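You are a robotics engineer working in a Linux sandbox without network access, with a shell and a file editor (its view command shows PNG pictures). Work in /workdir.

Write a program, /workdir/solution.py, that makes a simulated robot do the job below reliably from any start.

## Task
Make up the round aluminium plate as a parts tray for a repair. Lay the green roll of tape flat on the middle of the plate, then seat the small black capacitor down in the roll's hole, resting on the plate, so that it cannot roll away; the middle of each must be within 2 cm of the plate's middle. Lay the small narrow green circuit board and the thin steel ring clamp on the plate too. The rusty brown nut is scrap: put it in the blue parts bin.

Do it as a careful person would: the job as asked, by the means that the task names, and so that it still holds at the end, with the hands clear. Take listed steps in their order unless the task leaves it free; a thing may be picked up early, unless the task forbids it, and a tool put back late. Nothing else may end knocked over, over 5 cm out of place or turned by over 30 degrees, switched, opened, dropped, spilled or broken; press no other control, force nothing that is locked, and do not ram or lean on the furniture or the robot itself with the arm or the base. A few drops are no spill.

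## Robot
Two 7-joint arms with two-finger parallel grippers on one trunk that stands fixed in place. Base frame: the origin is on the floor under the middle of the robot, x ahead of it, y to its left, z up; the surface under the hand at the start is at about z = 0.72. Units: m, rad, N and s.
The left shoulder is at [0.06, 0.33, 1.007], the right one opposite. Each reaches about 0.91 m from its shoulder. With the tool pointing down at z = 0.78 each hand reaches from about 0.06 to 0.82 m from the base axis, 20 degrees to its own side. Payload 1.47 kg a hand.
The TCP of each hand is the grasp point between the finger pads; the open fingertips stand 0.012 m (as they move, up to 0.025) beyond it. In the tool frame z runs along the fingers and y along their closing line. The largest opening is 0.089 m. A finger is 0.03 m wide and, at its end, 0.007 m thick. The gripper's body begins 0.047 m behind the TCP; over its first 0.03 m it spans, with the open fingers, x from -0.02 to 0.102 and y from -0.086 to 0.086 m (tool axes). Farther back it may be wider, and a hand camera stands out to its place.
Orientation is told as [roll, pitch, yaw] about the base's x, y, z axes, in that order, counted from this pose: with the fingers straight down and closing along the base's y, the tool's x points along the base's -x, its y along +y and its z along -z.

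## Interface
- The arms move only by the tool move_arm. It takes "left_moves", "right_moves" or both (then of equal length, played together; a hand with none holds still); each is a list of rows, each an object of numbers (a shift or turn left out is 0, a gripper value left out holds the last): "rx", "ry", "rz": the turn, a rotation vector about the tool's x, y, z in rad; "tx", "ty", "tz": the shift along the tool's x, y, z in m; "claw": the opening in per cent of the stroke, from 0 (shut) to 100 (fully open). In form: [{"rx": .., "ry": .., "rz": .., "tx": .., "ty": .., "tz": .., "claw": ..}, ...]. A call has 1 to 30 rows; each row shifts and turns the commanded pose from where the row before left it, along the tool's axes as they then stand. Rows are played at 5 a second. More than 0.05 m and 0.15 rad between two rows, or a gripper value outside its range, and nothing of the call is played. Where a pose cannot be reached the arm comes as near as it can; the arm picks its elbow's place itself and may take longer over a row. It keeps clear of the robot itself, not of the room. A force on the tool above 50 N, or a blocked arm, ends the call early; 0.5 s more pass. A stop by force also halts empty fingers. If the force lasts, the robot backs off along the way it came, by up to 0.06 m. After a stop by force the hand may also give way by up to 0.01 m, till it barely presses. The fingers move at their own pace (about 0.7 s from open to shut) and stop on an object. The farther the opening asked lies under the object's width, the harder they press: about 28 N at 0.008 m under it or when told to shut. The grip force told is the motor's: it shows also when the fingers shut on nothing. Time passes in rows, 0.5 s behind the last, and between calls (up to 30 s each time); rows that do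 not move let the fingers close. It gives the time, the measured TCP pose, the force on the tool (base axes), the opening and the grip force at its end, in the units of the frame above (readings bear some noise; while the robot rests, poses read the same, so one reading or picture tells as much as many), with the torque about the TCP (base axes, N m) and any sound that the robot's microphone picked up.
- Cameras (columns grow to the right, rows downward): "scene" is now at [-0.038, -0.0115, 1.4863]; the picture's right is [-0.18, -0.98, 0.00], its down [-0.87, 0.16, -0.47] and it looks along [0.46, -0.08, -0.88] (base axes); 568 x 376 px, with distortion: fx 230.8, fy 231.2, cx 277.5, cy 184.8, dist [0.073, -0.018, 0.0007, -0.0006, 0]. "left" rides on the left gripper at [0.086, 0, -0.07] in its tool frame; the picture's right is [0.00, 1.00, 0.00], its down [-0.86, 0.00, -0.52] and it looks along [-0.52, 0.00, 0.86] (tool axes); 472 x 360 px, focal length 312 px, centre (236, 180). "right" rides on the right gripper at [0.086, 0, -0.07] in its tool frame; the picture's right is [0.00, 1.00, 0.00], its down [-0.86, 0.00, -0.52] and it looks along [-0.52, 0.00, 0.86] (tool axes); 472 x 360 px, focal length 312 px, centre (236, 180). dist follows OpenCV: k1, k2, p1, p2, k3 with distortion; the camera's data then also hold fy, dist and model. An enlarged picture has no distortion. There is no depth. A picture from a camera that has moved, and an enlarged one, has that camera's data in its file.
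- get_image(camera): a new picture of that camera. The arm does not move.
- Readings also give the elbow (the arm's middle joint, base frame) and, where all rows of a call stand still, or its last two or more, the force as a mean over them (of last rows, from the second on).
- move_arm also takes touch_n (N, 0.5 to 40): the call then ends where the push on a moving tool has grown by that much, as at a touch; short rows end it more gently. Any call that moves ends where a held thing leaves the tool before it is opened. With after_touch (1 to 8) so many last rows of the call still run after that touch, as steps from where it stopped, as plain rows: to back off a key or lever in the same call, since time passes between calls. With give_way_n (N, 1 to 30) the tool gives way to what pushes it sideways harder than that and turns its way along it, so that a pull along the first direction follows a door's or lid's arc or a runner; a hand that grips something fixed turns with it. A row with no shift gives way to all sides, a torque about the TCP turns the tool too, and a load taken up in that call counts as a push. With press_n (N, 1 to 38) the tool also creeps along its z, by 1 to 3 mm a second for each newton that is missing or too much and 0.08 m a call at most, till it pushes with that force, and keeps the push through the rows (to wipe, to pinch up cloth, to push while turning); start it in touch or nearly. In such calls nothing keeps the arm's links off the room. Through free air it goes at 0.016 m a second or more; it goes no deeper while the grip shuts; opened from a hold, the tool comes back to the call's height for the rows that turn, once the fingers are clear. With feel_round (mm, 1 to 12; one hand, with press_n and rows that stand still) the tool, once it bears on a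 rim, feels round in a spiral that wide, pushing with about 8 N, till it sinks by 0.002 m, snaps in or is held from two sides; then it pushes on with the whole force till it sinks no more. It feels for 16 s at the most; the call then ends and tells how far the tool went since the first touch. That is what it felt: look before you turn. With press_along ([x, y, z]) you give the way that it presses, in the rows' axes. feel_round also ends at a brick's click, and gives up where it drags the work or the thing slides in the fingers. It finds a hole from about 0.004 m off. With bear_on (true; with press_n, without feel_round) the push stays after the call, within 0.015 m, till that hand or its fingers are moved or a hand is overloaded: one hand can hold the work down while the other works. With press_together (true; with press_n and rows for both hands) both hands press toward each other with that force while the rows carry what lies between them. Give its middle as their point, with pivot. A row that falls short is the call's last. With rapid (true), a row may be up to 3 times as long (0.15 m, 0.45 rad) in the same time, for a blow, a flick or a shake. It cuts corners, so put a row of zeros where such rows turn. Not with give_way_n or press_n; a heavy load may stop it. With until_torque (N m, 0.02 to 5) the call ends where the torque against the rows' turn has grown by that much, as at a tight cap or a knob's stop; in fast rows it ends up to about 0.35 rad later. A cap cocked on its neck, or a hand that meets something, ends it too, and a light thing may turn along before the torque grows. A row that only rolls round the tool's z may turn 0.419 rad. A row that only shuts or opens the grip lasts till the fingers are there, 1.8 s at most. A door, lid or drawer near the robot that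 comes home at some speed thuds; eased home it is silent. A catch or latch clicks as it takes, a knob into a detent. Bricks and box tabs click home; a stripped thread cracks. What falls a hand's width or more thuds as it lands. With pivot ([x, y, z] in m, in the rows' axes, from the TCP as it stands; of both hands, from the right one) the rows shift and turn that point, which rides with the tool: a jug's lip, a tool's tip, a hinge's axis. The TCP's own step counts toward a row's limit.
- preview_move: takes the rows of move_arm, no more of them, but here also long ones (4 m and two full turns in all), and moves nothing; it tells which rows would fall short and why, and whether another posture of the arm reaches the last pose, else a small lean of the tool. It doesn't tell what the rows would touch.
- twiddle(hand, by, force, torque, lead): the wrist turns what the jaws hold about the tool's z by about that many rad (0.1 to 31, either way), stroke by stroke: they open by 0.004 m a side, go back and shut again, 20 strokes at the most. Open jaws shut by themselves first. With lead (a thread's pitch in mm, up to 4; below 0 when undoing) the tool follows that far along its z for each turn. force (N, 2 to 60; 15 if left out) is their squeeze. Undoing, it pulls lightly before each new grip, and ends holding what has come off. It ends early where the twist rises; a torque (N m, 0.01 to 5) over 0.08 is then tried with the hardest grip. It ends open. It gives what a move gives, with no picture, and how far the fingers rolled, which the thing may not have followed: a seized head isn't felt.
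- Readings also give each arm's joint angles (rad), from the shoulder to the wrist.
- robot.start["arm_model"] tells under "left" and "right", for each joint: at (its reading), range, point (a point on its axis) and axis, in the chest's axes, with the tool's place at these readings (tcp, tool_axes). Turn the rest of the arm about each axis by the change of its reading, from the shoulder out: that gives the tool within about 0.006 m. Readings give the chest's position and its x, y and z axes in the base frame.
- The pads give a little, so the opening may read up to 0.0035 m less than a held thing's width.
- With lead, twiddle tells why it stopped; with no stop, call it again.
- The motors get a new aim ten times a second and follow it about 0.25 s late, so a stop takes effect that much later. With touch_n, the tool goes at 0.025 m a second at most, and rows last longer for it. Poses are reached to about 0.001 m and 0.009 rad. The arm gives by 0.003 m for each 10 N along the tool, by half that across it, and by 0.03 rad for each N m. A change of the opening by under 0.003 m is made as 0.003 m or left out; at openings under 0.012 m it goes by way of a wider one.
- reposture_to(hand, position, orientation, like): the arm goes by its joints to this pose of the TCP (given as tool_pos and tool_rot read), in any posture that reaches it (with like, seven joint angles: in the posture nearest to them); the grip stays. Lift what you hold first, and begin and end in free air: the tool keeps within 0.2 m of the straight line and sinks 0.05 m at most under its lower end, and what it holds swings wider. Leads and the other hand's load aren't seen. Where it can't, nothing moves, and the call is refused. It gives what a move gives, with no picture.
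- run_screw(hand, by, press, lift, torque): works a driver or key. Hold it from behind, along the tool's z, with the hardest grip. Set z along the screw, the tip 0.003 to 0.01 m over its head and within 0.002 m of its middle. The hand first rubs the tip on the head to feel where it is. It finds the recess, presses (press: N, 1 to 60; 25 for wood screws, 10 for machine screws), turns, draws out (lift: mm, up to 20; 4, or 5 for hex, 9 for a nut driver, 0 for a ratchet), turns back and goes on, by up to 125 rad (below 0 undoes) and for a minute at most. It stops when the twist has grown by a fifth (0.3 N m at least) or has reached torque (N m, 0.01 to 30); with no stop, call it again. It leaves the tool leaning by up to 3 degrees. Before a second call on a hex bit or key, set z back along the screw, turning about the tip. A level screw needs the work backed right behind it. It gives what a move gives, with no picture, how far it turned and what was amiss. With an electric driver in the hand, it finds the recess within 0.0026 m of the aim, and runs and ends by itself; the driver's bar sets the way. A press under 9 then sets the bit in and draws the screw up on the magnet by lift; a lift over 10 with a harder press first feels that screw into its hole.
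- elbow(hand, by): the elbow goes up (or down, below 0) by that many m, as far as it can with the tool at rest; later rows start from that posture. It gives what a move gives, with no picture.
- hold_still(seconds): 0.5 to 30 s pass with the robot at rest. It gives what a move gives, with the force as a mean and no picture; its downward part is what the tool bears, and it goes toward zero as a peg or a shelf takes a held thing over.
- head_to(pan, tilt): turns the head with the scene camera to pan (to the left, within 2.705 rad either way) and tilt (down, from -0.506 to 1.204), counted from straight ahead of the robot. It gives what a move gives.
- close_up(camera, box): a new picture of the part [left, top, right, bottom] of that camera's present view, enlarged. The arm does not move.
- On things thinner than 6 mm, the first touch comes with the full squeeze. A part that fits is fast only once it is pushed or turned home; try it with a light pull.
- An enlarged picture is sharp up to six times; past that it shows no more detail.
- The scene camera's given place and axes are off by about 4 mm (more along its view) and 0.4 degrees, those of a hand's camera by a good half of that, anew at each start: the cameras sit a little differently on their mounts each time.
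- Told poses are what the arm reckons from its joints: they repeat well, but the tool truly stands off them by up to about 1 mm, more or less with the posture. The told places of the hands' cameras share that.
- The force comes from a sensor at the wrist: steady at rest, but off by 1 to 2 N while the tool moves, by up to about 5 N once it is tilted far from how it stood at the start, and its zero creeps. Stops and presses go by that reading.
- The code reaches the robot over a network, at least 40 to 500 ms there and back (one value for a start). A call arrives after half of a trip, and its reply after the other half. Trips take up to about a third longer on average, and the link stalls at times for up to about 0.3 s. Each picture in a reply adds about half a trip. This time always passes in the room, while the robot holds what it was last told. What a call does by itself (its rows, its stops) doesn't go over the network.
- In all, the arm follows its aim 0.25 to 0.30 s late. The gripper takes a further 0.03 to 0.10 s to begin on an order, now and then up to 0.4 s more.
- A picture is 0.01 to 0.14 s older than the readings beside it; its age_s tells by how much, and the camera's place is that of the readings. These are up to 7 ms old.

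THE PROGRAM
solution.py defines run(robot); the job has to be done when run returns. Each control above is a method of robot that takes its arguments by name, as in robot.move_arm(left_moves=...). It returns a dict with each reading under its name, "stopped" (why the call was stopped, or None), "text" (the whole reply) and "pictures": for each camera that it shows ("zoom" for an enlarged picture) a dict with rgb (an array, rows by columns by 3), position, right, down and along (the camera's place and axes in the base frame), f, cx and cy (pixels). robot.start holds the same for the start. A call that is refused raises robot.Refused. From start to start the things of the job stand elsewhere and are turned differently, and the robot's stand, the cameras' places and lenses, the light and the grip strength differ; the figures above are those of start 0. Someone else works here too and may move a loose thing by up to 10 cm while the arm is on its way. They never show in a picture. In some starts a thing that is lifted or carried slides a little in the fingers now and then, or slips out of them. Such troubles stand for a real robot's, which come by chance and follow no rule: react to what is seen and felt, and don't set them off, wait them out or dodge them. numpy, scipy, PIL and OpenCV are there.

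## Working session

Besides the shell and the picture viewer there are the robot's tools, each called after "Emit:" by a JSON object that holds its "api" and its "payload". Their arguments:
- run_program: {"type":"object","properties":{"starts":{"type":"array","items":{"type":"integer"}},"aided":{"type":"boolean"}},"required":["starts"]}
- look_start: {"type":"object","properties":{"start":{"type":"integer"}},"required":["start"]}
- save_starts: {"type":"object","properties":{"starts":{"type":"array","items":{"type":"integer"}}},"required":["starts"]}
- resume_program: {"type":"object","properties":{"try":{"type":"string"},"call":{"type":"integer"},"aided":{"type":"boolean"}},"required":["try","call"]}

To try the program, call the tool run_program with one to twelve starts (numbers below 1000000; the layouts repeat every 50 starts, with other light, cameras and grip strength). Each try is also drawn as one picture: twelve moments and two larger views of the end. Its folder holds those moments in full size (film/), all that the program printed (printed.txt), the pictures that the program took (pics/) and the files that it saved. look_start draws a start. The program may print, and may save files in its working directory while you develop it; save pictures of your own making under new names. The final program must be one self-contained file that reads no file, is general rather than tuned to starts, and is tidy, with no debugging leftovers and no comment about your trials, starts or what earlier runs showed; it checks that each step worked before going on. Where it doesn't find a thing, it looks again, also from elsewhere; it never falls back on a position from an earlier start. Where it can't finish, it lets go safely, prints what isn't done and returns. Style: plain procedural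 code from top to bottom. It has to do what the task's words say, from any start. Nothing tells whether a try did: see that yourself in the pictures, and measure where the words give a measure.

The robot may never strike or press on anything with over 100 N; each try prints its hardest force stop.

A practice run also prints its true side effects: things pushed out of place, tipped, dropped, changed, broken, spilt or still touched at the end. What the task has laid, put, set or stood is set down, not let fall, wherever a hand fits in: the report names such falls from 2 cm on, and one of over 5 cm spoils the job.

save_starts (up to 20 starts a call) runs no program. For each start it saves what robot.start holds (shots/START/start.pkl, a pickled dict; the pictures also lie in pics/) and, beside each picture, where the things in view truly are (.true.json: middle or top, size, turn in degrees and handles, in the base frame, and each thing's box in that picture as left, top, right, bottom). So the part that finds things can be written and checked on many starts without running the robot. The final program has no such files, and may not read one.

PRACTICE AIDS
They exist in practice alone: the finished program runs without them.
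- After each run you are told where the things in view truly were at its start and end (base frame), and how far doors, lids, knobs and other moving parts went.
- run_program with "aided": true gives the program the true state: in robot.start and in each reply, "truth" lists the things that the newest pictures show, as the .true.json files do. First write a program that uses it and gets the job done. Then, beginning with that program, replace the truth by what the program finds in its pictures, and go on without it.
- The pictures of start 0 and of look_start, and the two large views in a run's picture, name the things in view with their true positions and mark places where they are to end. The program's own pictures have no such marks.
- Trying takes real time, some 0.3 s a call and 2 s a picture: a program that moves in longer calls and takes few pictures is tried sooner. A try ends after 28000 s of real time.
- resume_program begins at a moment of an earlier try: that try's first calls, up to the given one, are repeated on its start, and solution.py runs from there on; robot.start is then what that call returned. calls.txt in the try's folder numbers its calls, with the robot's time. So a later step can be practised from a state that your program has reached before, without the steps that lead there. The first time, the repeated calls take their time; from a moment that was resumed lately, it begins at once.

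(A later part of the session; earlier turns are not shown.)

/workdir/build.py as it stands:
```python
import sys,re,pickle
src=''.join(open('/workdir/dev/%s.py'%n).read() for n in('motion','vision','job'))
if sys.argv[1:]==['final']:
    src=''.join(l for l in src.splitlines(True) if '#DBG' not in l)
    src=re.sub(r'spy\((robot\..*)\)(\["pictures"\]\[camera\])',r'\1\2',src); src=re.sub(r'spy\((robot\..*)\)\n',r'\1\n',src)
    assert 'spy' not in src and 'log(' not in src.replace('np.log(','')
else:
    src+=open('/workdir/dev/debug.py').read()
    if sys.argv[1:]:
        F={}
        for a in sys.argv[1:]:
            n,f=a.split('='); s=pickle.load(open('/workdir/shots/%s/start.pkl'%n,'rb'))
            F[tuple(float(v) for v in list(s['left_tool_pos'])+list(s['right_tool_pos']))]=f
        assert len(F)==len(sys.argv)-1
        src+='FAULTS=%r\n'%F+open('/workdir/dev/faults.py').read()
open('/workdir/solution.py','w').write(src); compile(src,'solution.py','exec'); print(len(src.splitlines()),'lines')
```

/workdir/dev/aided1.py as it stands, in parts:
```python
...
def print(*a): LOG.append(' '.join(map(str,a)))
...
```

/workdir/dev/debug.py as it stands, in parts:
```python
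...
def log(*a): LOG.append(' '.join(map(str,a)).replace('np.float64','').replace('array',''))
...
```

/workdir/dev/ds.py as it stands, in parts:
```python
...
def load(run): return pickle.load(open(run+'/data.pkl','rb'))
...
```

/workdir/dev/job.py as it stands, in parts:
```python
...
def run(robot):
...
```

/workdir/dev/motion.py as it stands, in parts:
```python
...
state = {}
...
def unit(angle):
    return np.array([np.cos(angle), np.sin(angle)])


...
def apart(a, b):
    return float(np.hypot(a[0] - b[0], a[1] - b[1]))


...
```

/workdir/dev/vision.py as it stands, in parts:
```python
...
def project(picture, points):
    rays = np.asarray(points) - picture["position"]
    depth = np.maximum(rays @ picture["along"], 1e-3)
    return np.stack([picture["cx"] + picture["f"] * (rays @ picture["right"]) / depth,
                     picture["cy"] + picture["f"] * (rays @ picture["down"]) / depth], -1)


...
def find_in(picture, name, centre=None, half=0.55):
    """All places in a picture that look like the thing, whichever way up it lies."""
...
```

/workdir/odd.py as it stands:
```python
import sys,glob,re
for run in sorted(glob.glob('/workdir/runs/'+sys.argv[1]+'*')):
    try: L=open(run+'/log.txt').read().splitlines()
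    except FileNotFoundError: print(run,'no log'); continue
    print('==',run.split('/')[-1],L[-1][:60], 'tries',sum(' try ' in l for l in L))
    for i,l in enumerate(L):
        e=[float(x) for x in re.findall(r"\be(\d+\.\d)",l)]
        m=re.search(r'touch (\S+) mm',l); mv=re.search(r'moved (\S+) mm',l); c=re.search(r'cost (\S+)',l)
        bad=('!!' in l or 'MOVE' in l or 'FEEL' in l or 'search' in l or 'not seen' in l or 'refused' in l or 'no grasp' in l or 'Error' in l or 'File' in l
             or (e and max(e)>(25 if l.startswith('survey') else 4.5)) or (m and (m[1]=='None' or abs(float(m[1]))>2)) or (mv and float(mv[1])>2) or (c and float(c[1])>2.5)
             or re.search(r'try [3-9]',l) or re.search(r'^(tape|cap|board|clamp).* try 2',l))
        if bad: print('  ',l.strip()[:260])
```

```bash
cd /workdir && ls runs/022_start51; cat runs/022_start51/printed.txt; for s in 51 56 58; do echo == $s; sed -n '/^nut try 1/,$p' runs/022_start$s/log.txt | cut -c1-200; done
```

```text
bulky.png
calls.txt
data.pkl
film
film.png
log.txt
pics
printed.txt
solution.py
== 51
nut try 1 t=207
    hover nut 0.91 e1.7 ('left', 'yaw 0.42 lean 0.00 cost 0.03 open 0.035 w 0.021')
    again nut 0.85 moved 0.9 mm 0.05
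  floor 0.7202866666666667 0.72 uphill 0.0000 [0.22, 0.168, -0.328, 2.639, 0.155, 0.347, -2.964]
  width 0.0209 22.5 ahead 0.0007
  relay [0.40914178 0.17327677] 1.0
  lower nut touch 0.6 mm 0.0209
nut try 2 t=234
    hover nut 0.87 e0.6 ('right', 'yaw 0.30 lean 0.00 cost 0.07 open 0.035 w 0.021')
    (truth: nut moved [0.41, 0.174, 0.726] -> [0.432, 0.251, 0.726] tilt 0)
    again nut 0.00 moved 17.3 mm 0.12
    (truth: nut moved [0.432, 0.251, 0.726] -> [0.435, 0.263, 0.726] tilt 0)
    hover nut 0.94 e0.8 ('right', 'yaw 0.32 lean 0.00 cost 0.07 open 0.035 w 0.021')
    hover nut 0.84 e0.9 ('right', 'yaw 0.30 lean 0.00 cost 0.07 open 0.035 w 0.021')
    again nut 0.84 moved 0.4 mm 0.00
  floor 0.7202533333333333 0.72 uphill 0.0000 [1.038, 1.127, -0.065, 0.937, 0.072, 1.08, -2.463]
  width 0.0209 23.1 ahead -0.0006
    (truth: nut moved [0.435, 0.263, 0.726] -> [0.421, -0.341, 0.875] tilt 0)
    bin held 0.39 [-2.6 -0.1] 0.0
   FEEL stopped in row 4 (right hand): the held thing left the tool; the commanded pose is now the measured one
  lower nut touch 135.7 mm 0.012
  !! LOST nut [ 0.4206 -0.3392  0.8863] stopped in row 4 (right hand): the held thing left the tool; the commanded pose is now the measured one
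  measure bin e2.3
  bin e2.3 area mm2 208
  measure plate e2.1
    hole black 0.62
  plate e2.1 {'tape': (1.0, 0.001, 'e1.5'), 'board': (1.0, 0.069, 'e2.3'), 'clamp': (0.76, 0.067, 'e2.0')} ['board', 'capacitor', 'clamp', 'nut', 'tape']
END ['board', 'capacitor', 'clamp', 'nut', 'tape'] t=292 {'left': (0.66, ([1.4, 0.8, 1.2])), 'right': (0.73, ([ 0. , -2. , -4.2]))}
== 56
nut try 1 t=177
    hover nut 0.80 e1.0 ('left', 'yaw 0.74 lean 0.00 cost 0.06 open 0.035 w 0.021')
    again nut 0.82 moved 0.7 mm 0.00
  floor 0.7202733333333333 0.72 uphill 0.0000 [-0.293, 0.278, 0.185, 2.459, -0.136, 0.412, -2.396]
  width 0.0207 22.3 ahead -0.0002
  relay [0.408244   0.17535366] 1.0
  lower nut touch 0.5 mm 0.0207
nut try 2 t=200
    hover nut 0.87 e1.1 ('right', 'yaw -0.31 lean 0.00 cost 0.13 open 0.035 w 0.021')
    again nut 0.86 moved 0.3 mm 0.00
  floor 0.7202466666666667 0.72 uphill 0.0000 [0.932, 0.777, 0.045, 1.58, -0.042, 0.787, -1.833]
  width 0.0207 22.7 ahead -0.0001
   MOVE right [ 0.363 -0.354  0.897] -1.41 0.0 got [ 0.3293 -0.1386  0.8963] -1.41 0.007 stopped in row 6 (right hand): the held thing left the tool; the commanded pose is now the measured one [0.932,
  !! LOST nut [ 0.3293 -0.1386  0.8963] stopped in row 6 (right hand): the held thing left the tool; the commanded pose is now the measured one
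    (truth: nut moved [0.409, 0.176, 0.726] -> [0.339, -0.071, 0.728] tilt 0)
  measure bin e1.0
  bin e1.0 area mm2 0
nut try 3 t=233
    hover nut 0.97 e1.1 ('right', 'yaw -0.87 lean 0.00 cost 0.91 open 0.035 w 0.021')
    hover nut 0.89 e1.6 ('right', 'yaw -0.89 lean 0.00 cost 0.90 open 0.035 w 0.021')
    again nut 0.77 moved 0.6 mm 0.00
  floor 0.7261466666666667 0.722 uphill 0.0049 [1.056, 0.19, -0.283, 2.573, 0.141, 0.386, -1.602]
  width 0.0207 22.5 ahead -0.0004
    (truth: nut moved [0.339, -0.071, 0.728] -> [0.364, -0.354, 0.873] tilt 0)
    bin held 0.36 [ 0.2 -0.2] 0.0
  lower nut touch 3.8 mm 0.0207
  measure bin e1.1
  bin e1.1 area mm2 280
  measure plate e1.5
    hole black 0.64
  plate e1.5 {'tape': (0.96, 0.003, 'e0.9'), 'board': (1.0, 0.071, 'e1.5'), 'clamp': (0.58, 0.068, 'e1.5')} ['board', 'capacitor', 'clamp', 'nut', 'tape']
END ['board', 'capacitor', 'clamp', 'nut', 'tape'] t=282 {'left': (0.77, ([ 1. , -0.8, -0.4])), 'right': (0.51, ([0.8, 0.6, 0.8]))}
== 58
nut try 1 t=146
    hover nut 0.80 e1.1 ('right', 'yaw 0.06 lean 0.00 cost 0.11 open 0.035 w 0.021')
    again nut 0.82 moved 0.5 mm 0.02
  floor 0.7186466666666667 0.72 uphill 0.0000 [1.154, 1.061, 0.084, 1.066, -0.094, 1.018, -1.958]
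  width 0.0208 23.0 ahead 0.0001
    (truth: nut moved [0.311, 0.312, 0.726] -> [0.307, -0.325, 0.875] tilt 1)
    bin held 0.41 [ 2.5 -0.6] -0.02
   FEEL stopped in row 15 (right hand): the held thing left the tool; the commanded pose is now the measured one
  lower nut touch 91.7 mm 0.012
  !! LOST nut [ 0.3091 -0.3274  0.8416] stopped in row 15 (right hand): the held thing left the tool; the commanded pose is now the measured one
  measure bin e0.7
  bin e0.7 area mm2 292
  measure plate e1.2
    hole black 0.49
  plate e1.2 {'tape': (1.0, 0.001, 'e1.2'), 'board': (1.0, 0.071, 'e1.1'), 'clamp': (0.74, 0.067, 'e0.6')} ['board', 'capacitor', 'clamp', 'nut', 'tape']
   reposture right [1.637, -1.216, -0.78, 1.698, -0.993, 2.238, -1.602]
     -> [-0.314, -0.272, -0.065, 1.826, -0.017, 1.585, -2.52] None
END ['board', 'capacitor', 'clamp', 'nut', 'tape'] t=204 {'left': (0.63, ([-0.8, -1.6, -1.2])), 'right': (0.72, ([ 3.8,  1.4, -4.8]))}
```

```bash
cd /workdir && python3 build.py
```

```text
1161 lines
```

Emit:
{"api": "run_program", "payload": {"starts": [51,58,62,63,64,65,66,69,80,81,82,83], "aided": true}}

```text
start 51: the program ran to its end; ended at 275 s after 139 calls; force stops 0; side effects: none; picture: runs/027_start51/film.png
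truly, at the start (base frame, m): insulating tape middle [0.274, 0.247, 0.729], turned -19.0 degrees; aluminium plate middle [0.41, -0.02, 0.729], turned -90.0 degrees; small black capacitor middle [0.513, 0.211, 0.728], turned 66.0 degrees; green circuit board middle [0.617, 0.024, 0.723], turned -151.0 degrees; steel neck clamp middle [0.587, 0.173, 0.722], turned -22.0 degrees; rusty nut middle [0.419, 0.381, 0.726], turned 27.0 degrees; salvage bin middle [0.388, -0.331, 0.782], turned -106.0 degrees
truly, at the end (base frame, m): insulating tape middle [0.408, -0.02, 0.731], turned -19.0 degrees; aluminium plate middle [0.41, -0.02, 0.729], turned -90.0 degrees; small black capacitor middle [0.409, -0.018, 0.73], turned 65.0 degrees; green circuit board middle [0.431, -0.09, 0.725], turned -161.0 degrees; steel neck clamp middle [0.475, -0.021, 0.724], turned -22.0 degrees; rusty nut middle [0.421, -0.341, 0.73], turned -16.0 degrees; salvage bin middle [0.388, -0.331, 0.783], turned -106.0 degrees
truly, parts that move: pliers handle turns from 0 (shut) to 32 (open) degrees: 0.1 at the start, 0.1 to 0.1 on the way, 0.1 at the end

start 58: the program ran to its end; ended at 225 s after 130 calls; force stops 0; side effects: none; picture: runs/027_start58/film.png
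truly, at the start (base frame, m): insulating tape middle [0.349, 0.233, 0.729], turned -10.0 degrees; aluminium plate middle [0.41, -0.07, 0.729], turned -90.0 degrees; small black capacitor middle [0.487, 0.277, 0.728], turned 32.0 degrees; green circuit board middle [0.735, 0.034, 0.723], turned -54.0 degrees; steel neck clamp middle [0.567, 0.182, 0.722], turned -5.0 degrees; rusty nut middle [0.311, 0.312, 0.726], turned 63.0 degrees; salvage bin middle [0.344, -0.334, 0.782], turned 77.0 degrees
truly, at the end (base frame, m): insulating tape middle [0.41, -0.071, 0.731], turned -10.0 degrees; aluminium plate middle [0.41, -0.07, 0.729], turned -90.0 degrees; small black capacitor middle [0.408, -0.074, 0.73], turned 31.0 degrees; green circuit board middle [0.465, -0.027, 0.725], turned -54.0 degrees; steel neck clamp middle [0.342, -0.07, 0.724], turned 1.0 degrees; rusty nut middle [0.309, -0.326, 0.73], turned -73.0 degrees; salvage bin middle [0.344, -0.334, 0.783], turned 77.0 degrees
truly, parts that move: pliers handle turns from 0 (shut) to 32 (open) degrees: 0.1 at the start, 0.1 to 0.1 on the way, 0.1 at the end

start 62: the program ran to its end; ended at 266 s after 142 calls; force stops 0; side effects: none; picture: runs/027_start62/film.png
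truly, at the start (base frame, m): insulating tape middle [0.334, 0.237, 0.729], turned -125.0 degrees; aluminium plate middle [0.41, -0.02, 0.729], turned -90.0 degrees; small black capacitor middle [0.585, 0.018, 0.728], turned 86.0 degrees; green circuit board middle [0.741, 0.11, 0.723], turned -145.0 degrees; steel neck clamp middle [0.464, 0.217, 0.722], turned 129.0 degrees; rusty nut middle [0.493, 0.283, 0.726], turned 31.0 degrees; salvage bin middle [0.323, -0.364, 0.782], turned -77.0 degrees
truly, at the end (base frame, m): insulating tape middle [0.409, -0.021, 0.731], turned -125.0 degrees; aluminium plate middle [0.41, -0.02, 0.729], turned -90.0 degrees; small black capacitor middle [0.41, -0.017, 0.73], turned 88.0 degrees; green circuit board middle [0.433, -0.087, 0.725], turned -160.0 degrees; steel neck clamp middle [0.402, 0.046, 0.724], turned 130.0 degrees; rusty nut middle [0.287, -0.371, 0.73], turned -167.0 degrees; salvage bin middle [0.323, -0.364, 0.783], turned -77.0 degrees
truly, parts that move: pliers handle turns from 0 (shut) to 32 (open) degrees: 0.1 at the start, 0.1 to 0.1 on the way, 0.1 at the end

start 63: the program ran to its end; ended at 205 s after 125 calls; force stops 0; side effects: none; picture: runs/027_start63/film.png
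truly, at the start (base frame, m): insulating tape middle [0.31, 0.391, 0.729], turned -102.0 degrees; aluminium plate middle [0.396, -0.032, 0.729], turned 4.0 degrees; small black capacitor middle [0.308, 0.23, 0.728], turned -13.0 degrees; green circuit board middle [0.673, 0.034, 0.723], turned 153.0 degrees; steel neck clamp middle [0.421, 0.249, 0.722], turned -112.0 degrees; rusty nut middle [0.586, 0.143, 0.726], turned -118.0 degrees; salvage bin middle [0.321, -0.335, 0.782], turned -167.0 degrees
truly, at the end (base frame, m): insulating tape middle [0.397, -0.033, 0.731], turned -102.0 degrees; aluminium plate middle [0.396, -0.032, 0.729], turned 4.0 degrees; small black capacitor middle [0.4, -0.034, 0.73], turned -13.0 degrees; green circuit board middle [0.425, 0.031, 0.725], turned 152.0 degrees; steel neck clamp middle [0.342, -0.072, 0.724], turned -114.0 degrees; rusty nut middle [0.314, -0.305, 0.73], turned -104.0 degrees; salvage bin middle [0.321, -0.335, 0.783], turned -167.0 degrees
truly, parts that move: pliers handle turns from 0 (shut) to 32 (open) degrees: 0.1 at the start, 0.1 to 0.1 on the way, 0.1 at the end

start 64: the program ran to its end; ended at 271 s after 136 calls; force stops 0; side effects: none; picture: runs/027_start64/film.png
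truly, at the start (base frame, m): insulating tape middle [0.308, 0.203, 0.729], turned -167.0 degrees; aluminium plate middle [0.41, -0.07, 0.729], turned -90.0 degrees; small black capacitor middle [0.383, 0.265, 0.728], turned -163.0 degrees; green circuit board middle [0.612, -0.031, 0.723], turned 41.0 degrees; steel neck clamp middle [0.397, 0.123, 0.722], turned 7.0 degrees; rusty nut middle [0.335, 0.287, 0.726], turned -55.0 degrees; salvage bin middle [0.45, -0.372, 0.782], turned 146.0 degrees
truly, at the end (base frame, m): insulating tape middle [0.411, -0.071, 0.731], turned -167.0 degrees; aluminium plate middle [0.41, -0.07, 0.729], turned -90.0 degrees; small black capacitor middle [0.413, -0.071, 0.73], turned -162.0 degrees; green circuit board middle [0.365, -0.018, 0.725], turned 41.0 degrees; steel neck clamp middle [0.473, -0.089, 0.724], turned 7.0 degrees; rusty nut middle [0.431, -0.4, 0.73], turned 116.0 degrees; salvage bin middle [0.45, -0.372, 0.783], turned 146.0 degrees
truly, parts that move: pliers handle turns from 0 (shut) to 32 (open) degrees: 0.1 at the start, 0.1 to 0.1 on the way, 0.1 at the end

start 65: the program ran to its end; ended at 245 s after 141 calls; force stops 0; side effects: none; picture: runs/027_start65/film.png
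truly, at the start (base frame, m): insulating tape middle [0.252, 0.257, 0.729], turned 122.0 degrees; aluminium plate middle [0.41, -0.02, 0.729], turned -90.0 degrees; small black capacitor middle [0.327, 0.286, 0.728], turned 179.0 degrees; green circuit board middle [0.693, 0.036, 0.723], turned -136.0 degrees; steel neck clamp middle [0.471, 0.23, 0.722], turned -115.0 degrees; rusty nut middle [0.446, 0.323, 0.726], turned -51.0 degrees; salvage bin middle [0.329, -0.34, 0.782], turned -6.0 degrees
truly, at the end (base frame, m): insulating tape middle [0.41, -0.02, 0.731], turned 123.0 degrees; aluminium plate middle [0.41, -0.02, 0.729], turned -90.0 degrees; small black capacitor middle [0.411, -0.018, 0.73], turned 179.0 degrees; green circuit board middle [0.46, -0.07, 0.725], turned -136.0 degrees; steel neck clamp middle [0.466, 0.024, 0.724], turned -115.0 degrees; rusty nut middle [0.325, -0.377, 0.73], turned -156.0 degrees; salvage bin middle [0.329, -0.34, 0.783], turned -6.0 degrees
truly, parts that move: pliers handle turns from 0 (shut) to 32 (open) degrees: 0.1 at the start, 0.1 to 0.1 on the way, 0.1 at the end

start 66: the program ran to its end; ended at 242 s after 135 calls; force stops 0; side effects: none; picture: runs/027_start66/film.png
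truly, at the start (base frame, m): insulating tape middle [0.312, 0.34, 0.729], turned 130.0 degrees; aluminium plate middle [0.396, -0.011, 0.729], turned -3.0 degrees; small black capacitor middle [0.645, 0.123, 0.728], turned -10.0 degrees; green circuit board middle [0.791, 0.026, 0.723], turned 110.0 degrees; steel neck clamp middle [0.466, 0.235, 0.722], turned -37.0 degrees; rusty nut middle [0.456, 0.431, 0.726], turned -119.0 degrees; salvage bin middle [0.418, -0.334, 0.782], turned 22.0 degrees
truly, at the end (base frame, m): insulating tape middle [0.398, -0.01, 0.731], turned 130.0 degrees; aluminium plate middle [0.396, -0.011, 0.729], turned -3.0 degrees; small black capacitor middle [0.398, -0.01, 0.73], turned -9.0 degrees; green circuit board middle [0.433, 0.048, 0.725], turned 142.0 degrees; steel neck clamp middle [0.351, 0.045, 0.724], turned -22.0 degrees; rusty nut middle [0.434, -0.366, 0.73], turned 172.0 degrees; salvage bin middle [0.418, -0.334, 0.783], turned 22.0 degrees
truly, parts that move: pliers handle turns from 0 (shut) to 32 (open) degrees: 0.1 at the start, 0.1 to 0.1 on the way, 0.1 at the end

start 69: the program ran to its end; ended at 290 s after 153 calls; force stops 0; side effects: none; picture: runs/027_start69/film.png
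truly, at the start (base frame, m): insulating tape middle [0.575, 0.23, 0.729], turned 17.0 degrees; aluminium plate middle [0.51, -0.02, 0.729], turned -90.0 degrees; small black capacitor middle [0.335, 0.355, 0.728], turned -112.0 degrees; green circuit board middle [0.82, 0.052, 0.723], turned -158.0 degrees; steel neck clamp middle [0.652, 0.19, 0.722], turned 5.0 degrees; rusty nut middle [0.499, 0.339, 0.726], turned 11.0 degrees; salvage bin middle [0.526, -0.33, 0.782], turned -35.0 degrees; television front frame middle [0.817, 0.499, 0.884], turned -71.0 degrees
truly, at the end (base frame, m): insulating tape middle [0.51, -0.021, 0.731], turned 17.0 degrees; aluminium plate middle [0.51, -0.02, 0.729], turned -90.0 degrees; small black capacitor middle [0.51, -0.022, 0.73], turned -112.0 degrees; green circuit board middle [0.482, 0.046, 0.725], turned -158.0 degrees; steel neck clamp middle [0.574, -0.01, 0.724], turned 8.0 degrees; rusty nut middle [0.506, -0.357, 0.73], turned 115.0 degrees; salvage bin middle [0.526, -0.33, 0.783], turned -35.0 degrees
truly, parts that move: pliers handle turns from 0 (shut) to 32 (open) degrees: 0.1 at the start, 0.1 to 0.1 on the way, 0.1 at the end

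start 80: the program ran to its end; ended at 236 s after 134 calls; force stops 0; side effects: none; picture: runs/027_start80/film.png
truly, at the start (base frame, m): insulating tape middle [0.442, 0.28, 0.729], turned -13.0 degrees; aluminium plate middle [0.399, -0.043, 0.729], turned 88.0 degrees; small black capacitor middle [0.318, 0.423, 0.728], turned -161.0 degrees; green circuit board middle [0.661, 0.124, 0.723], turned 85.0 degrees; steel neck clamp middle [0.743, 0.104, 0.722], turned 130.0 degrees; rusty nut middle [0.54, 0.482, 0.726], turned -23.0 degrees; salvage bin middle [0.456, -0.323, 0.782], turned 104.0 degrees
truly, at the end (base frame, m): insulating tape middle [0.4, -0.041, 0.731], turned -13.0 degrees; aluminium plate middle [0.399, -0.043, 0.729], turned 88.0 degrees; small black capacitor middle [0.4, -0.042, 0.73], turned -163.0 degrees; green circuit board middle [0.468, -0.048, 0.725], turned 85.0 degrees; steel neck clamp middle [0.382, 0.022, 0.724], turned 131.0 degrees; rusty nut middle [0.42, -0.331, 0.73], turned 134.0 degrees; salvage bin middle [0.456, -0.323, 0.783], turned 105.0 degrees
truly, parts that move: pliers handle turns from 0 (shut) to 32 (open) degrees: 0.1 at the start, 0.1 to 0.1 on the way, 0.1 at the end

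start 81: the program ran to its end; ended at 269 s after 155 calls; force stops 0; side effects: none; picture: runs/027_start81/film.png
truly, at the start (base frame, m): insulating tape middle [0.468, 0.226, 0.729], turned -2.0 degrees; aluminium plate middle [0.46, -0.02, 0.729], turned -90.0 degrees; small black capacitor middle [0.521, 0.388, 0.728], turned 62.0 degrees; green circuit board middle [0.649, 0.099, 0.723], turned -101.0 degrees; steel neck clamp middle [0.816, 0.127, 0.722], turned -82.0 degrees; rusty nut middle [0.594, 0.48, 0.726], turned 79.0 degrees; salvage bin middle [0.376, -0.325, 0.782], turned -148.0 degrees
truly, at the end (base frame, m): insulating tape middle [0.461, -0.019, 0.731], turned -3.0 degrees; aluminium plate middle [0.46, -0.02, 0.729], turned -90.0 degrees; small black capacitor middle [0.461, -0.018, 0.73], turned 62.0 degrees; green circuit board middle [0.528, -0.032, 0.725], turned -101.0 degrees; steel neck clamp middle [0.398, 0.01, 0.724], turned -59.0 degrees; rusty nut middle [0.395, -0.355, 0.73], turned -59.0 degrees; salvage bin middle [0.376, -0.325, 0.783], turned -148.0 degrees
truly, parts that move: pliers handle turns from 0 (shut) to 32 (open) degrees: 0.1 at the start, 0.1 to 0.1 on the way, 0.1 at the end; television power key slides from 0 (shut) to 2 (open) mm: -0 at the start, -0 to -0 on the way, -0 at the end

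start 82: the program ran to its end; ended at 271 s after 151 calls; force stops 0; side effects: none; picture: runs/027_start82/film.png
truly, at the start (base frame, m): insulating tape middle [0.331, 0.385, 0.729], turned -7.0 degrees; aluminium plate middle [0.339, -0.036, 0.729], turned -85.0 degrees; small black capacitor middle [0.57, 0.212, 0.728], turned 132.0 degrees; green circuit board middle [0.685, 0.163, 0.723], turned 57.0 degrees; steel neck clamp middle [0.518, 0.406, 0.722], turned -155.0 degrees; rusty nut middle [0.59, 0.121, 0.726], turned -34.0 degrees; salvage bin middle [0.49, -0.312, 0.782], turned 90.0 degrees
truly, at the end (base frame, m): insulating tape middle [0.336, -0.035, 0.731], turned -7.0 degrees; aluminium plate middle [0.339, -0.036, 0.729], turned -85.0 degrees; small black capacitor middle [0.335, -0.037, 0.73], turned 20.0 degrees; green circuit board middle [0.278, 0.002, 0.725], turned 57.0 degrees; steel neck clamp middle [0.399, -0.001, 0.724], turned -152.0 degrees; rusty nut middle [0.453, -0.311, 0.73], turned 180.0 degrees; salvage bin middle [0.49, -0.312, 0.783], turned 90.0 degrees
truly, parts that move: pliers handle turns from 0 (shut) to 32 (open) degrees: 0.1 at the start, 0.1 to 0.1 on the way, 0.1 at the end

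start 83: the program ran to its end; ended at 292 s after 160 calls; force stops 0; side effects: none; picture: runs/027_start83/film.png
truly, at the start (base frame, m): insulating tape middle [0.546, 0.311, 0.729], turned -102.0 degrees; aluminium plate middle [0.46, 0.03, 0.729], turned -90.0 degrees; small black capacitor middle [0.472, 0.454, 0.728], turned 12.0 degrees; green circuit board middle [0.808, 0.056, 0.723], turned -98.0 degrees; steel neck clamp middle [0.748, 0.197, 0.722], turned -51.0 degrees; rusty nut middle [0.497, 0.214, 0.726], turned 162.0 degrees; salvage bin middle [0.517, -0.304, 0.782], turned -162.0 degrees
truly, at the end (base frame, m): insulating tape middle [0.459, 0.03, 0.731], turned -102.0 degrees; aluminium plate middle [0.46, 0.03, 0.729], turned -90.0 degrees; small black capacitor middle [0.459, 0.03, 0.73], turned 13.0 degrees; green circuit board middle [0.498, -0.027, 0.725], turned -145.0 degrees; steel neck clamp middle [0.441, 0.096, 0.724], turned -51.0 degrees; rusty nut middle [0.527, -0.339, 0.734], turned 108.0 degrees; salvage bin middle [0.517, -0.304, 0.783], turned -162.0 degrees
truly, parts that move: pliers handle turns from 0 (shut) to 32 (open) degrees: 0.1 at the start, 0.1 to 0.1 on the way, 0.1 at the end
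```

```bash
cd /workdir; python3 odd.py 027 | cut -c1-200
```

```text
== 027_start51 END ['board', 'capacitor', 'clamp', 'nut', 'tape'] t=275 {'l tries 6
   again board 0.13 moved 12.1 mm 1.02
   MOVE left [0.408 0.172 0.78 ] 0.42 0.0 got [0.4086 0.1722 0.7789] 0.42 -0.004 stopped in row 8 (left hand): the held thing left the tool; the commanded pose is now the measured one [0.576, 0.096, -
   !! LOST nut [0.4086 0.1722 0.7789] stopped in row 8 (left hand): the held thing left the tool; the commanded pose is now the measured one
   lower nut touch 2.5 mm 0.0209
== 027_start58 END ['board', 'capacitor', 'clamp', 'nut', 'tape'] t=225 {'l tries 6
   MOVE right [0.309 0.311 0.779] 0.06 -0.0 got [0.3093 0.3107 0.7768] 0.06 -0.003 stopped in row 5 (right hand): the held thing left the tool; the commanded pose is now the measured one [1.164, 0.998
   !! pick failed 0.012 stopped in row 5 (right hand): the held thing left the tool; the commanded pose is now the measured one
   !! LOST nut [0.3093 0.3107 0.7768] stopped in row 5 (right hand): the held thing left the tool; the commanded pose is now the measured one
== 027_start62 END ['board', 'capacitor', 'clamp', 'nut', 'tape'] t=266 {'l tries 6
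   again tape 0.05 moved 3.2 mm 0.00
== 027_start63 END ['board', 'capacitor', 'clamp', 'nut', 'tape'] t=205 {'l tries 5
   again clamp 0.82 moved 10.7 mm 0.00
   FEEL stopped in row 13 (right hand): the held thing left the tool; the commanded pose is now the measured one
   lower nut touch 98.0 mm 0.012
   !! LOST nut [ 0.3284 -0.3613  0.8483] stopped in row 13 (right hand): the held thing left the tool; the commanded pose is now the measured one
== 027_start64 END ['board', 'capacitor', 'clamp', 'nut', 'tape'] t=271 {'l tries 6
   MOVE right [ 0.509 -0.083  0.78 ] -2.17 -0.0 got [0.4154 0.1171 0.7812] -0.96 0.0 stopped in row 9 (right hand): the held thing left the tool; the commanded pose is now the measured one [0.922, 0.5
   !! LOST nut [0.4154 0.1171 0.7812] stopped in row 9 (right hand): the held thing left the tool; the commanded pose is now the measured one
   search nut
== 027_start65 END ['board', 'capacitor', 'clamp', 'nut', 'tape'] t=245 {'l tries 6
   again tape 0.04 moved 4.3 mm 0.00
== 027_start66 END ['board', 'capacitor', 'clamp', 'nut', 'tape'] t=242 {'l tries 6
== 027_start69 END ['board', 'capacitor', 'clamp', 'nut', 'tape'] t=290 {'l tries 7
   MOVE right [ 0.504 -0.358  0.897] -2.19 -0.01 got [ 0.5527 -0.1825  0.8971] -2.19 -0.004 stopped in row 8 (right hand): the held thing left the tool; the commanded pose is now the measured one [0.7
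   !! LOST nut [ 0.5527 -0.1825  0.8971] stopped in row 8 (right hand): the held thing left the tool; the commanded pose is now the measured one
   search nut
   nut try 3 t=242
   lower nut touch 4.3 mm 0.0212
== 027_start80 END ['board', 'capacitor', 'clamp', 'nut', 'tape'] t=236 {'l tries 6
== 027_start81 END ['board', 'capacitor', 'clamp', 'nut', 'tape'] t=269 {'l tries 7
   lower board touch 6.4 mm 0.0112
   !! LOST board [ 0.5274 -0.0325  0.754 ] stopped in row 9 (left hand): the force on the tool changed by as much as was asked; the commanded pose now lies on the row's line, as far along as the tool 
   MOVE left [0.458 0.175 0.78 ] 1.38 0.01 got [0.4593 0.1773 0.7798] 1.37 0.003 stopped in row 13 (left hand): the held thing left the tool; the commanded pose is now the measured one [0.141, 0.211, 
   !! LOST nut [0.4593 0.1773 0.7798] stopped in row 13 (left hand): the held thing left the tool; the commanded pose is now the measured one
   clamp try 2 t=236
== 027_start82 END ['board', 'capacitor', 'clamp', 'nut', 'tape'] t=271 {'l tries 7
   again capacitor 0.00 moved 13.3 mm 0.16
   search capacitor
   !! pick failed 0.036 stopped in row 9 (left hand): the force on the tool changed by as much as was asked; the commanded pose now lies on the row's line, as far along as the tool got
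   capacitor try 2 t=98
   !! pick failed 0.0357 stopped in row 9 (left hand): the force on the tool changed by as much as was asked; the commanded pose now lies on the row's line, as far along as the tool got
   capacitor try 3 t=116
== 027_start83 END ['board', 'capacitor', 'clamp', 'nut', 'tape'] t=292 {'l tries 7
   hover board 0.96 e1.9 ('left', 'yaw 3.65 lean 0.75 cost 4.23 open 0.063 w 0.020')
   again nut 0.00 moved 12.3 mm 0.36
   MOVE right [0.451 0.249 0.78 ] 0.66 0.0 got [0.4508 0.2497 0.7794] 0.66 -0.002 stopped in row 5 (right hand): the held thing left the tool; the commanded pose is now the measured one [0.923, 1.054,
   !! pick failed 0.012 stopped in row 5 (right hand): the held thing left the tool; the commanded pose is now the measured one
   !! LOST nut [0.4508 0.2497 0.7794] stopped in row 5 (right hand): the held thing left the tool; the commanded pose is now the measured one
   MOVE left [0.414 0.225 0.78 ] 0.66 -0.0 got [0.4139 0.225  0.7808] 0.66 0.0 stopped in row 4 (left hand): the held thing left the tool; the commanded pose is now the measured one [-0.005, 0.056, 0.
   !! LOST nut [0.4139 0.225  0.7808] stopped in row 4 (left hand): the held thing left the tool; the commanded pose is now the measured one
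   nut try 3 t=231
```

```bash
cd /workdir && sed -n '/^capacitor try 1/,/^board try 1/p' runs/027_start82/log.txt | cut -c1-220; echo ======; sed -n '/^board try 1/,$p' runs/027_start81/log.txt | cut -c1-220
```

```text
capacitor try 1 t=68
    hover capacitor 0.85 e1.5 ('left', 'yaw 0.76 lean 0.00 cost 0.10 open 0.036 w 0.022')
    (truth: capacitor moved [0.57, 0.212, 0.728] -> [0.549, 0.11, 0.728] tilt 144)
    again capacitor 0.00 moved 13.3 mm 0.16
  search capacitor
    hover capacitor 0.83 e3.1 ('left', 'yaw 1.93 lean 0.00 cost 0.29 open 0.036 w 0.022')
    again capacitor 0.71 moved 0.8 mm 0.01
  floor 0.7248333333333333 0.72 uphill 0.0000 [0.332, 0.555, 0.089, 1.965, -0.084, 0.625, -0.735]
  !! pick failed 0.036 stopped in row 9 (left hand): the force on the tool changed by as much as was asked; the commanded pose now lies on the row's line, as far along as the tool got
  measure plate e2.0
    hole black 0.00
  plate e2.0 {'tape': (0.99, 0.003, 'e1.1')} ['tape']
capacitor try 2 t=98
    hover capacitor 0.84 e3.3 ('left', 'yaw 1.94 lean 0.00 cost 0.82 open 0.036 w 0.022')
    again capacitor 0.72 moved 1.2 mm 0.00
  floor 0.7248133333333333 0.72 uphill 0.0000 [0.318, 0.553, 0.101, 1.967, -0.084, 0.621, -0.73]
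  !! pick failed 0.0357 stopped in row 9 (left hand): the force on the tool changed by as much as was asked; the commanded pose now lies on the row's line, as far along as the tool got
  measure plate e1.9
    hole black 0.00
  plate e1.9 {'tape': (0.98, 0.003, 'e0.7')} ['tape']
capacitor try 3 t=116
    hover capacitor 0.90 e1.6 ('left', 'yaw 0.34 lean 0.00 cost 0.98 open 0.030 w 0.016')
    again capacitor 0.82 moved 0.9 mm 0.00
  floor 0.7208266666666667 0.72 uphill 0.0000 [0.244, 0.569, 0.18, 1.965, -0.159, 0.618, -2.272]
  width 0.0156 19.1 ahead 0.0005
    (truth: capacitor moved [0.549, 0.11, 0.728] -> [0.334, -0.036, 0.759] tilt 144)
    hole 0.40 off 0.5 e0.6
  lower capacitor touch 0.6 mm 0.0156
  measure plate e1.3
    hole black 0.73
  plate e1.3 {'tape': (0.99, 0.003, 'e0.9')} ['capacitor', 'tape']
board try 1 t=144
======
board try 1 t=98
    hover board 0.99 e1.3 ('left', 'yaw 1.37 lean 0.00 cost 0.17 open 0.034 w 0.020')
    again board 0.99 moved 0.2 mm 0.00
  floor 0.7205199999999999 0.72 uphill 0.0000 [0.255, 0.841, 0.157, 1.475, -0.161, 0.838, -1.304]
  width 0.0201 19.2 ahead -0.0007
    (truth: board moved [0.649, 0.099, 0.723] -> [0.527, -0.032, 0.756] tilt 1)
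  lower board touch 6.4 mm 0.0112
  !! LOST board [ 0.5274 -0.0325  0.754 ] stopped in row 9 (left hand): the force on the tool changed by as much as was asked; the commanded pose now lies on the row's line, as far along as the tool got
  measure plate e1.8
    hole black 0.70
  plate e1.8 {'tape': (0.99, 0.002, 'e1.5'), 'board': (1.0, 0.07, 'e1.5')} ['board', 'capacitor', 'tape']
clamp try 1 t=124
    hover clamp 0.87 e1.2 ('left', 'yaw 2.62 lean 0.40 cost 1.38 open 0.055 w 0.031')
    again clamp 1.01 moved 0.4 mm 0.00
  floor 0.7207124875078466 0.72 uphill 0.0000 [0.272, 1.21, -0.049, 0.916, 0.253, 0.641, -0.435]
  width 0.0317 20.3 ahead 0.0025
    (truth: clamp moved [0.816, 0.127, 0.722] -> [0.399, 0.02, 0.755] tilt 0)
  lower clamp touch 0.8 mm 0.0307
  measure plate e2.0
    hole black 0.69
  plate e2.0 {'tape': (0.99, 0.002, 'e1.7'), 'board': (1.0, 0.07, 'e1.6'), 'clamp': (0.66, 0.07, 'e1.9')} ['board', 'capacitor', 'clamp', 'tape']
nut try 1 t=157
   reposture left [1.478, -1.086, -0.864, 1.733, -0.881, 2.08, -1.703]
     -> [-0.368, -0.269, -0.023, 1.824, -0.005, 1.587, -2.539] None
    hover nut 0.90 e1.4 ('left', 'yaw 1.38 lean 0.00 cost 0.11 open 0.035 w 0.021')
    again nut 0.78 moved 0.8 mm 0.01
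  floor 0.7203866666666667 0.72 uphill 0.0000 [-0.293, 0.609, 0.021, 1.88, -0.014, 0.654, -2.032]
  width 0.0208 24.8 ahead 0.0007
  relay [0.45808265 0.17567495] 1.0
   MOVE left [0.458 0.175 0.78 ] 1.38 0.01 got [0.4593 0.1773 0.7798] 1.37 0.003 stopped in row 13 (left hand): the held thing left the tool; the commanded pose is now the measured one [0.141, 0.211, 0.215, 2.407, -0.082
  !! LOST nut [0.4593 0.1773 0.7798] stopped in row 13 (left hand): the held thing left the tool; the commanded pose is now the measured one
nut try 2 t=185
    hover nut 0.88 e0.9 ('right', 'yaw 0.02 lean 0.00 cost 0.09 open 0.035 w 0.021')
    hover nut 0.88 e0.8 ('right', 'yaw 0.02 lean 0.00 cost 0.09 open 0.035 w 0.021')
    again nut 0.84 moved 0.3 mm 0.00
  floor 0.7204466666666667 0.72 uphill 0.0000 [0.831, 1.094, 0.213, 1.014, -0.213, 1.051, -2.121]
  width 0.0208 19.9 ahead -0.0002
    (truth: nut moved [0.464, 0.233, 0.726] -> [0.395, -0.355, 0.876] tilt 0)
    bin held 0.40 [0.  0.5] -0.01
  lower nut touch 0.3 mm 0.0208
  measure bin e2.5
  bin e2.5 area mm2 228
  measure plate e2.4
    hole black 0.63
  plate e2.4 {'tape': (0.98, 0.001, 'e2.2'), 'board': (1.0, 0.069, 'e2.7')} ['board', 'capacitor', 'nut', 'tape']
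clamp try 2 t=236
    hover clamp 0.70 e0.9 ('left', 'yaw -0.39 lean 0.00 cost 0.48 open 0.055 w 0.031')
    again clamp 0.71 moved 0.2 mm 0.00
  floor 0.72241 0.722 uphill 0.0010 [0.539, 0.396, 0.197, 2.265, -0.157, 0.496, -2.67]
  width 0.0323 23.1 ahead 0.0002
    (truth: clamp moved [0.399, 0.019, 0.724] -> [0.399, 0.01, 0.755] tilt 0)
  lower clamp touch 0.3 mm 0.032
  measure plate e1.4
    hole black 0.70
  plate e1.4 {'tape': (0.99, 0.002, 'e0.9'), 'board': (1.0, 0.07, 'e0.8'), 'clamp': (0.67, 0.066, 'e1.1')} ['board', 'capacitor', 'clamp', 'nut', 'tape']
END ['board', 'capacitor', 'clamp', 'nut', 'tape'] t=269 {'left': (0.73, ([ 0.8, -3.2, -4. ])), 'right': (0.65, ([ 3.2,  0.6, -0.6]))}
```

```bash
cd /workdir && python3 - <<'EOF'
import pickle,numpy as np,cv2
D=pickle.load(open('runs/027_start82/data.pkl','rb'))
L=open('runs/027_start82/log.txt').read().splitlines()
k=[i for i,l in enumerate(L) if 'pick failed' in l][0]
S=[d for d in D if d['at']<=k][-2:]
D=pickle.load(open('runs/027_start81/data.pkl','rb'))
L=open('runs/027_start81/log.txt').read().splitlines()
k=[i for i,l in enumerate(L) if l.startswith('clamp try 2')][0]
d=[d for d in D if d['at']<=k][-1]; S.append(d)
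print([(n,[(f['xy'].round(3),round(f['score'],2),round(f['bare'],2)) for f in F]) for n,F in d['found'] if n=='clamp'], d['truth']['clamp']['centre'])
cv2.imwrite('v/x.png',np.hstack([cv2.resize(d['pic']['rgb'],(472,360)) for d in S])[...,::-1])
EOF
```

```text
[('clamp', [(array([ 0.46 , -0.012]), 0.27, 0.04)])] [0.399, 0.019, 0.724]
```

View /workdir/v/x.png

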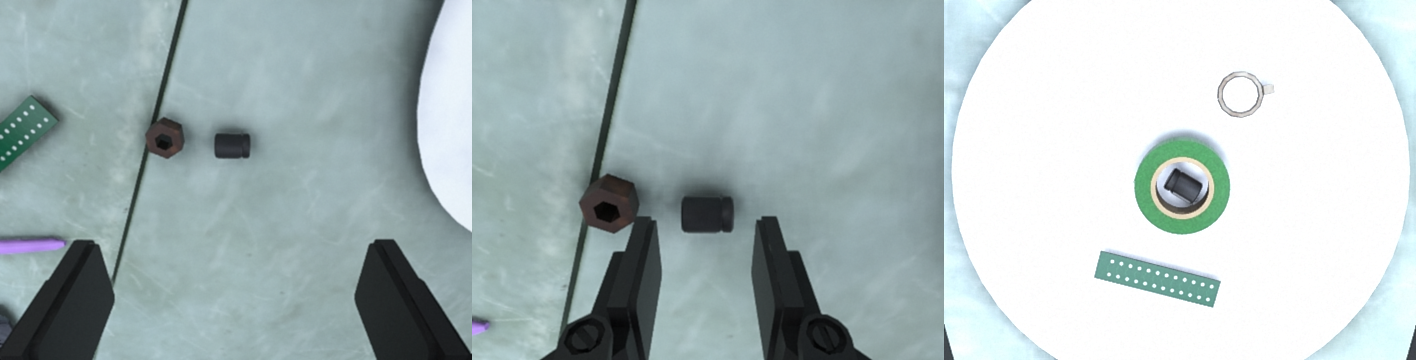

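```bash
cd /workdir && cat dev/ev2.py dev/rep2.py; cat > dev/clampev.py <<'EOF'
import sys,glob,pickle,numpy as np,cv2
from multiprocessing import Pool
def log(*a):pass
def note(n,p,f): NOTE[:]=f
NOTE=[]
exec(open('/workdir/dev/motion.py').read()); exec(open(sys.argv[1]).read())
def one(run):
    try: D=pickle.load(open(run+'/data.pkl','rb'))
    except Exception: return []
    rows=[]
    for i,d in enumerate(D):
        if not isinstance(d,dict) or 'found' not in d or 'clamp' not in d.get('truth',{}): continue
        if 'clamp' not in [n for n,_ in d['found']]: continue
        p=dict(d['pic']); p['clear']=p['clear'].astype(np.float32); t=d['truth']['clamp']; c=np.array(t['centre'])
        state['things']={}
        if d.get('plate') is not None: state['things']['plate']={'xy':d['plate']}
        if 'tape' in d['truth']: state['things']['tape']={'xy':np.array(d['truth']['tape']['centre'][:2]),'floor':d['truth']['tape']['centre'][2]-0.0095}
        uv=project(p,c); h,w=p['rgb'].shape[:2]
        vis=15<uv[0]<w-15 and 15<uv[1]<h-15 and p['clear'][int(uv[1]),int(uv[0])]>0.5 and c[2]<0.735 and abs(t['tilt'])<20
        insp=d['camera']!='scene' and p['f']>400
        ok=find_in(p,'clamp',*((d['plate'],0.16) if insp else (None,0.55) if d['camera']=='scene' else (c[:2] if vis else None,0.2)))
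        true=[f for f in NOTE if apart(f['xy'],c)<0.012]
        onplate=d.get('plate') is not None and apart(c,d['plate'])<0.14
        rows.append(dict(run=run[-12:],i=i,cam=d['camera'],insp=insp,vis=vis,onplate=onplate,glare=float((p['rgb'][...,1:].max(2)>250).mean()),
            score=max([f['score'] for f in true],default=0),hit=any(apart(f['xy'],c)<0.012 for f in ok),
            err=min([apart(f['xy']+0.0033*unit(f['yaw']),c) for f in ok if apart(f['xy'],c)<0.012],default=np.nan),
            false=[(f['xy'].round(3).tolist(),round(f['score'],2)) for f in ok if apart(f['xy'],c)>0.012]))
    return rows
if __name__=='__main__':
    runs=[r for g in sys.argv[3:] for r in sorted(glob.glob('/workdir/runs/'+g+'*'))]
    R=sum(Pool(4).map(one,runs),[]); pickle.dump(R,open(sys.argv[2],'wb'))
    for lab,sel in(('inspect on plate',lambda r:r['insp'] and r['onplate'] and r['vis']),('hand other',lambda r:not r['insp'] and r['cam']!='scene' and r['vis']),('scene',lambda r:r['cam']=='scene' and r['vis'])):
        S=[r for r in R if sel(r)]; print(lab,len(S),'miss',sum(not r['hit'] for r in S),'score pct',np.percentile([r['score'] for r in S],[1,5,25,50]).round(2),'err',(1000*np.nanpercentile([r['err'] for r in S],[50,95,100])).round(1))
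        if lab!='scene': print([(r['run'],r['i'],round(r['score'],2),round(r['glare'],2)) for r in S if r['score']<0.4][:30])
    F=[r for r in R if r['false']]; print('false: hand',[(r['run'],r['i'],r['false']) for r in F if r['cam']!='scene'][:20],'scene',sum(r['cam']=='scene' for r in F))
EOF
nproc; time python3 dev/clampev.py dev/vision.py /tmp/c0.pkl 011 022 023 026 027
```

```text
"""python3 dev/ev2.py 'glob' names... : re-run find_in on logged pictures"""
import sys,pickle,glob,numpy as np
from multiprocessing import Pool
exec(open('/workdir/dev/motion.py').read()); exec(open('/workdir/dev/vision.py').read())
cv2.setNumThreads(1)
ALL=[]
def note(n,p,f): ALL[:]=f
def one(run):
    D=pickle.load(open(run+'/data.pkl','rb')); rows=[]; last=[]
    for i,d in enumerate(D):
        for n in {n for n,_ in d['found']}&set(sys.argv[2:]):
            t=d['truth'].get(n)
            if not t: continue
            p=dict(d['pic'],clear=d['pic']['clear'].astype(np.float32)); c=np.array(t['centre'])
            key=(n,p['position'].round(2).tolist(),p['along'].round(1).tolist(),round(p['f']),c.round(3).tolist(),round(p['cx']))
            if key in last: continue
            last.append(key)
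            state['things']={'plate':{'xy':d['plate']}} if d['plate'] is not None else {}
            tp=np.array(d['truth']['tape']['centre'][:2]) 
            if n!='tape': state['things']['tape']={'xy':tp,'floor':floor_at(tp)}
            uv=project(p,c); h,w=p['rgb'].shape[:2]; vis=15<uv[0]<w-15 and 15<uv[1]<h-15 and p['clear'][int(uv[1]),int(uv[0])]>0
            dist=np.linalg.norm(c-p['position'])
            ok=find_in(p,n,*((None,0.55) if d['camera']=='scene' or dist>0.3 else (c[:2],0.2 if dist>.17 else .07)))
            ids={id(f) for f in ok}
            rows.append(dict(run=run.split('/')[-1],i=i,name=n,cam=d['camera'],vis=vis,dist=dist,near=apart(c,tp)<0.065 and n!='tape',t=t,
                cands=[dict({k:v for k,v in f.items() if k!='view'},ok=id(f) in ids,e=1000*apart(f['xy']-(0.0033*-unit(f['yaw']) if n=='clamp' else 0),c)) for f in ALL]))
    return rows
runs=[r for r in sorted(glob.glob('/workdir/runs/'+sys.argv[1]+'*'))]
with Pool(2) as P: rows=sum(P.map(one,runs,1),[])
pickle.dump(rows,open('/tmp/rows2.pkl','wb'))
import pickle,sys,numpy as np
rows=pickle.load(open('/tmp/rows2.pkl','rb'))
fm=lambda f:'%s e%.1f s%.2f b%.2f w%.2f g%.2f z%.3f %s'%(f['shape'][:4],f['e'],f['score'],f['bare'],f['warm'],f['green'],f['floor'],'' if f['ok'] else 'REJ')
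key=lambda f:f['score']+.3*f['bare']+.02*(' ' not in f['shape'])
for n in sorted({r['name'] for r in rows}):
    for kind,sel in (('scene',lambda r:r['cam']=='scene'),('high',lambda r:r['cam']!='scene' and r['dist']>.27),('hover',lambda r:r['cam']!='scene' and .17<r['dist']<=.27),('low',lambda r:r['cam']!='scene' and r['dist']<=.17)):
        R=[r for r in rows if r['name']==n and sel(r)]
        tp=[max([f for f in r['cands'] if f['e']<25],key=lambda f:f['ok']+key(f),default=None) for r in R if r['vis'] and not r['near']]
        good=[f for f in tp if f and f['ok']]
        if good: print(n,kind,'n',len(tp),'ok',len(good),'score',np.percentile([f['score'] for f in good],[0,10,50]).round(2),'e',np.percentile([f['e'] for f in good],[50,90,100]).round(1),'odd shape',sum(' ' in f['shape'] for f in good))
        fp=sorted([(f['score'],r['run'],r['i'],f['xy'].round(2),fm(f)) for r in R for f in r['cands'] if f['ok'] and f['e']>40],key=lambda x:-x[0])
        if fp: print('    FP',len(fp),*['\n       %s %d %s %s'%x[1:] for x in fp[:3]])
        for r in R:
            if r['vis'] and (r['near'] or kind!='scene'):
                f=max([f for f in r['cands'] if f['e']<30],key=lambda f:f['ok']+key(f),default=None)
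                if (r['near'] and '-v' in sys.argv) or not f or not f['ok'] or f['e']>(4 if kind!='scene' else 20): print('   ','near' if r['near'] else '    ',r['run'],r['i'],'z',r['t']['centre'][2],f and fm(f))
2
inspect on plate 111 miss 1 score pct [0.47 0.55 0.65 0.68] err [1.3 2.9 3.7]
[('/027_start81', 42, 0, 0.86)]
hand other 78 miss 0 score pct [0.61 0.65 0.7  0.75] err [1.2 2.3 3.6]
[]
scene 186 miss 75 score pct [0.   0.   0.13 0.51] err [ 4.3 12.4 14.1]
false: hand [] scene 33
real	1m20.269s
user	2m29.667s
sys	0m3.780s
```

```bash
cd /workdir; python3 build.py final; python3 -m pyflakes solution.py 2>&1 | head; grep -n "^\s*pass$\|DBG\|truth\|spy\|open(\|imwrite\|print(" solution.py; awk '{ if (length($0)>120) n++; if (length($0)>m) m=length($0) } END {print n, m}' solution.py; awk 'length($0)>120 {print NR": "length($0)}' solution.py | tr '\n' ' '
```

```text
1098 lines
python3.13: No module named pyflakes
168:            pass
1092:        print("The robot refused a call:", refusal)
1098:            print("Not done:", complaint)
23 143
202: 122 203: 125 298: 122 321: 123 407: 122 420: 129 448: 136 451: 127 475: 130 502: 127 517: 130 591: 121 679: 124 725: 121 726: 122 734: 129 746: 124 772: 143 804: 124 997: 131 1009: 128 1026: 126 1030: 127 
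```

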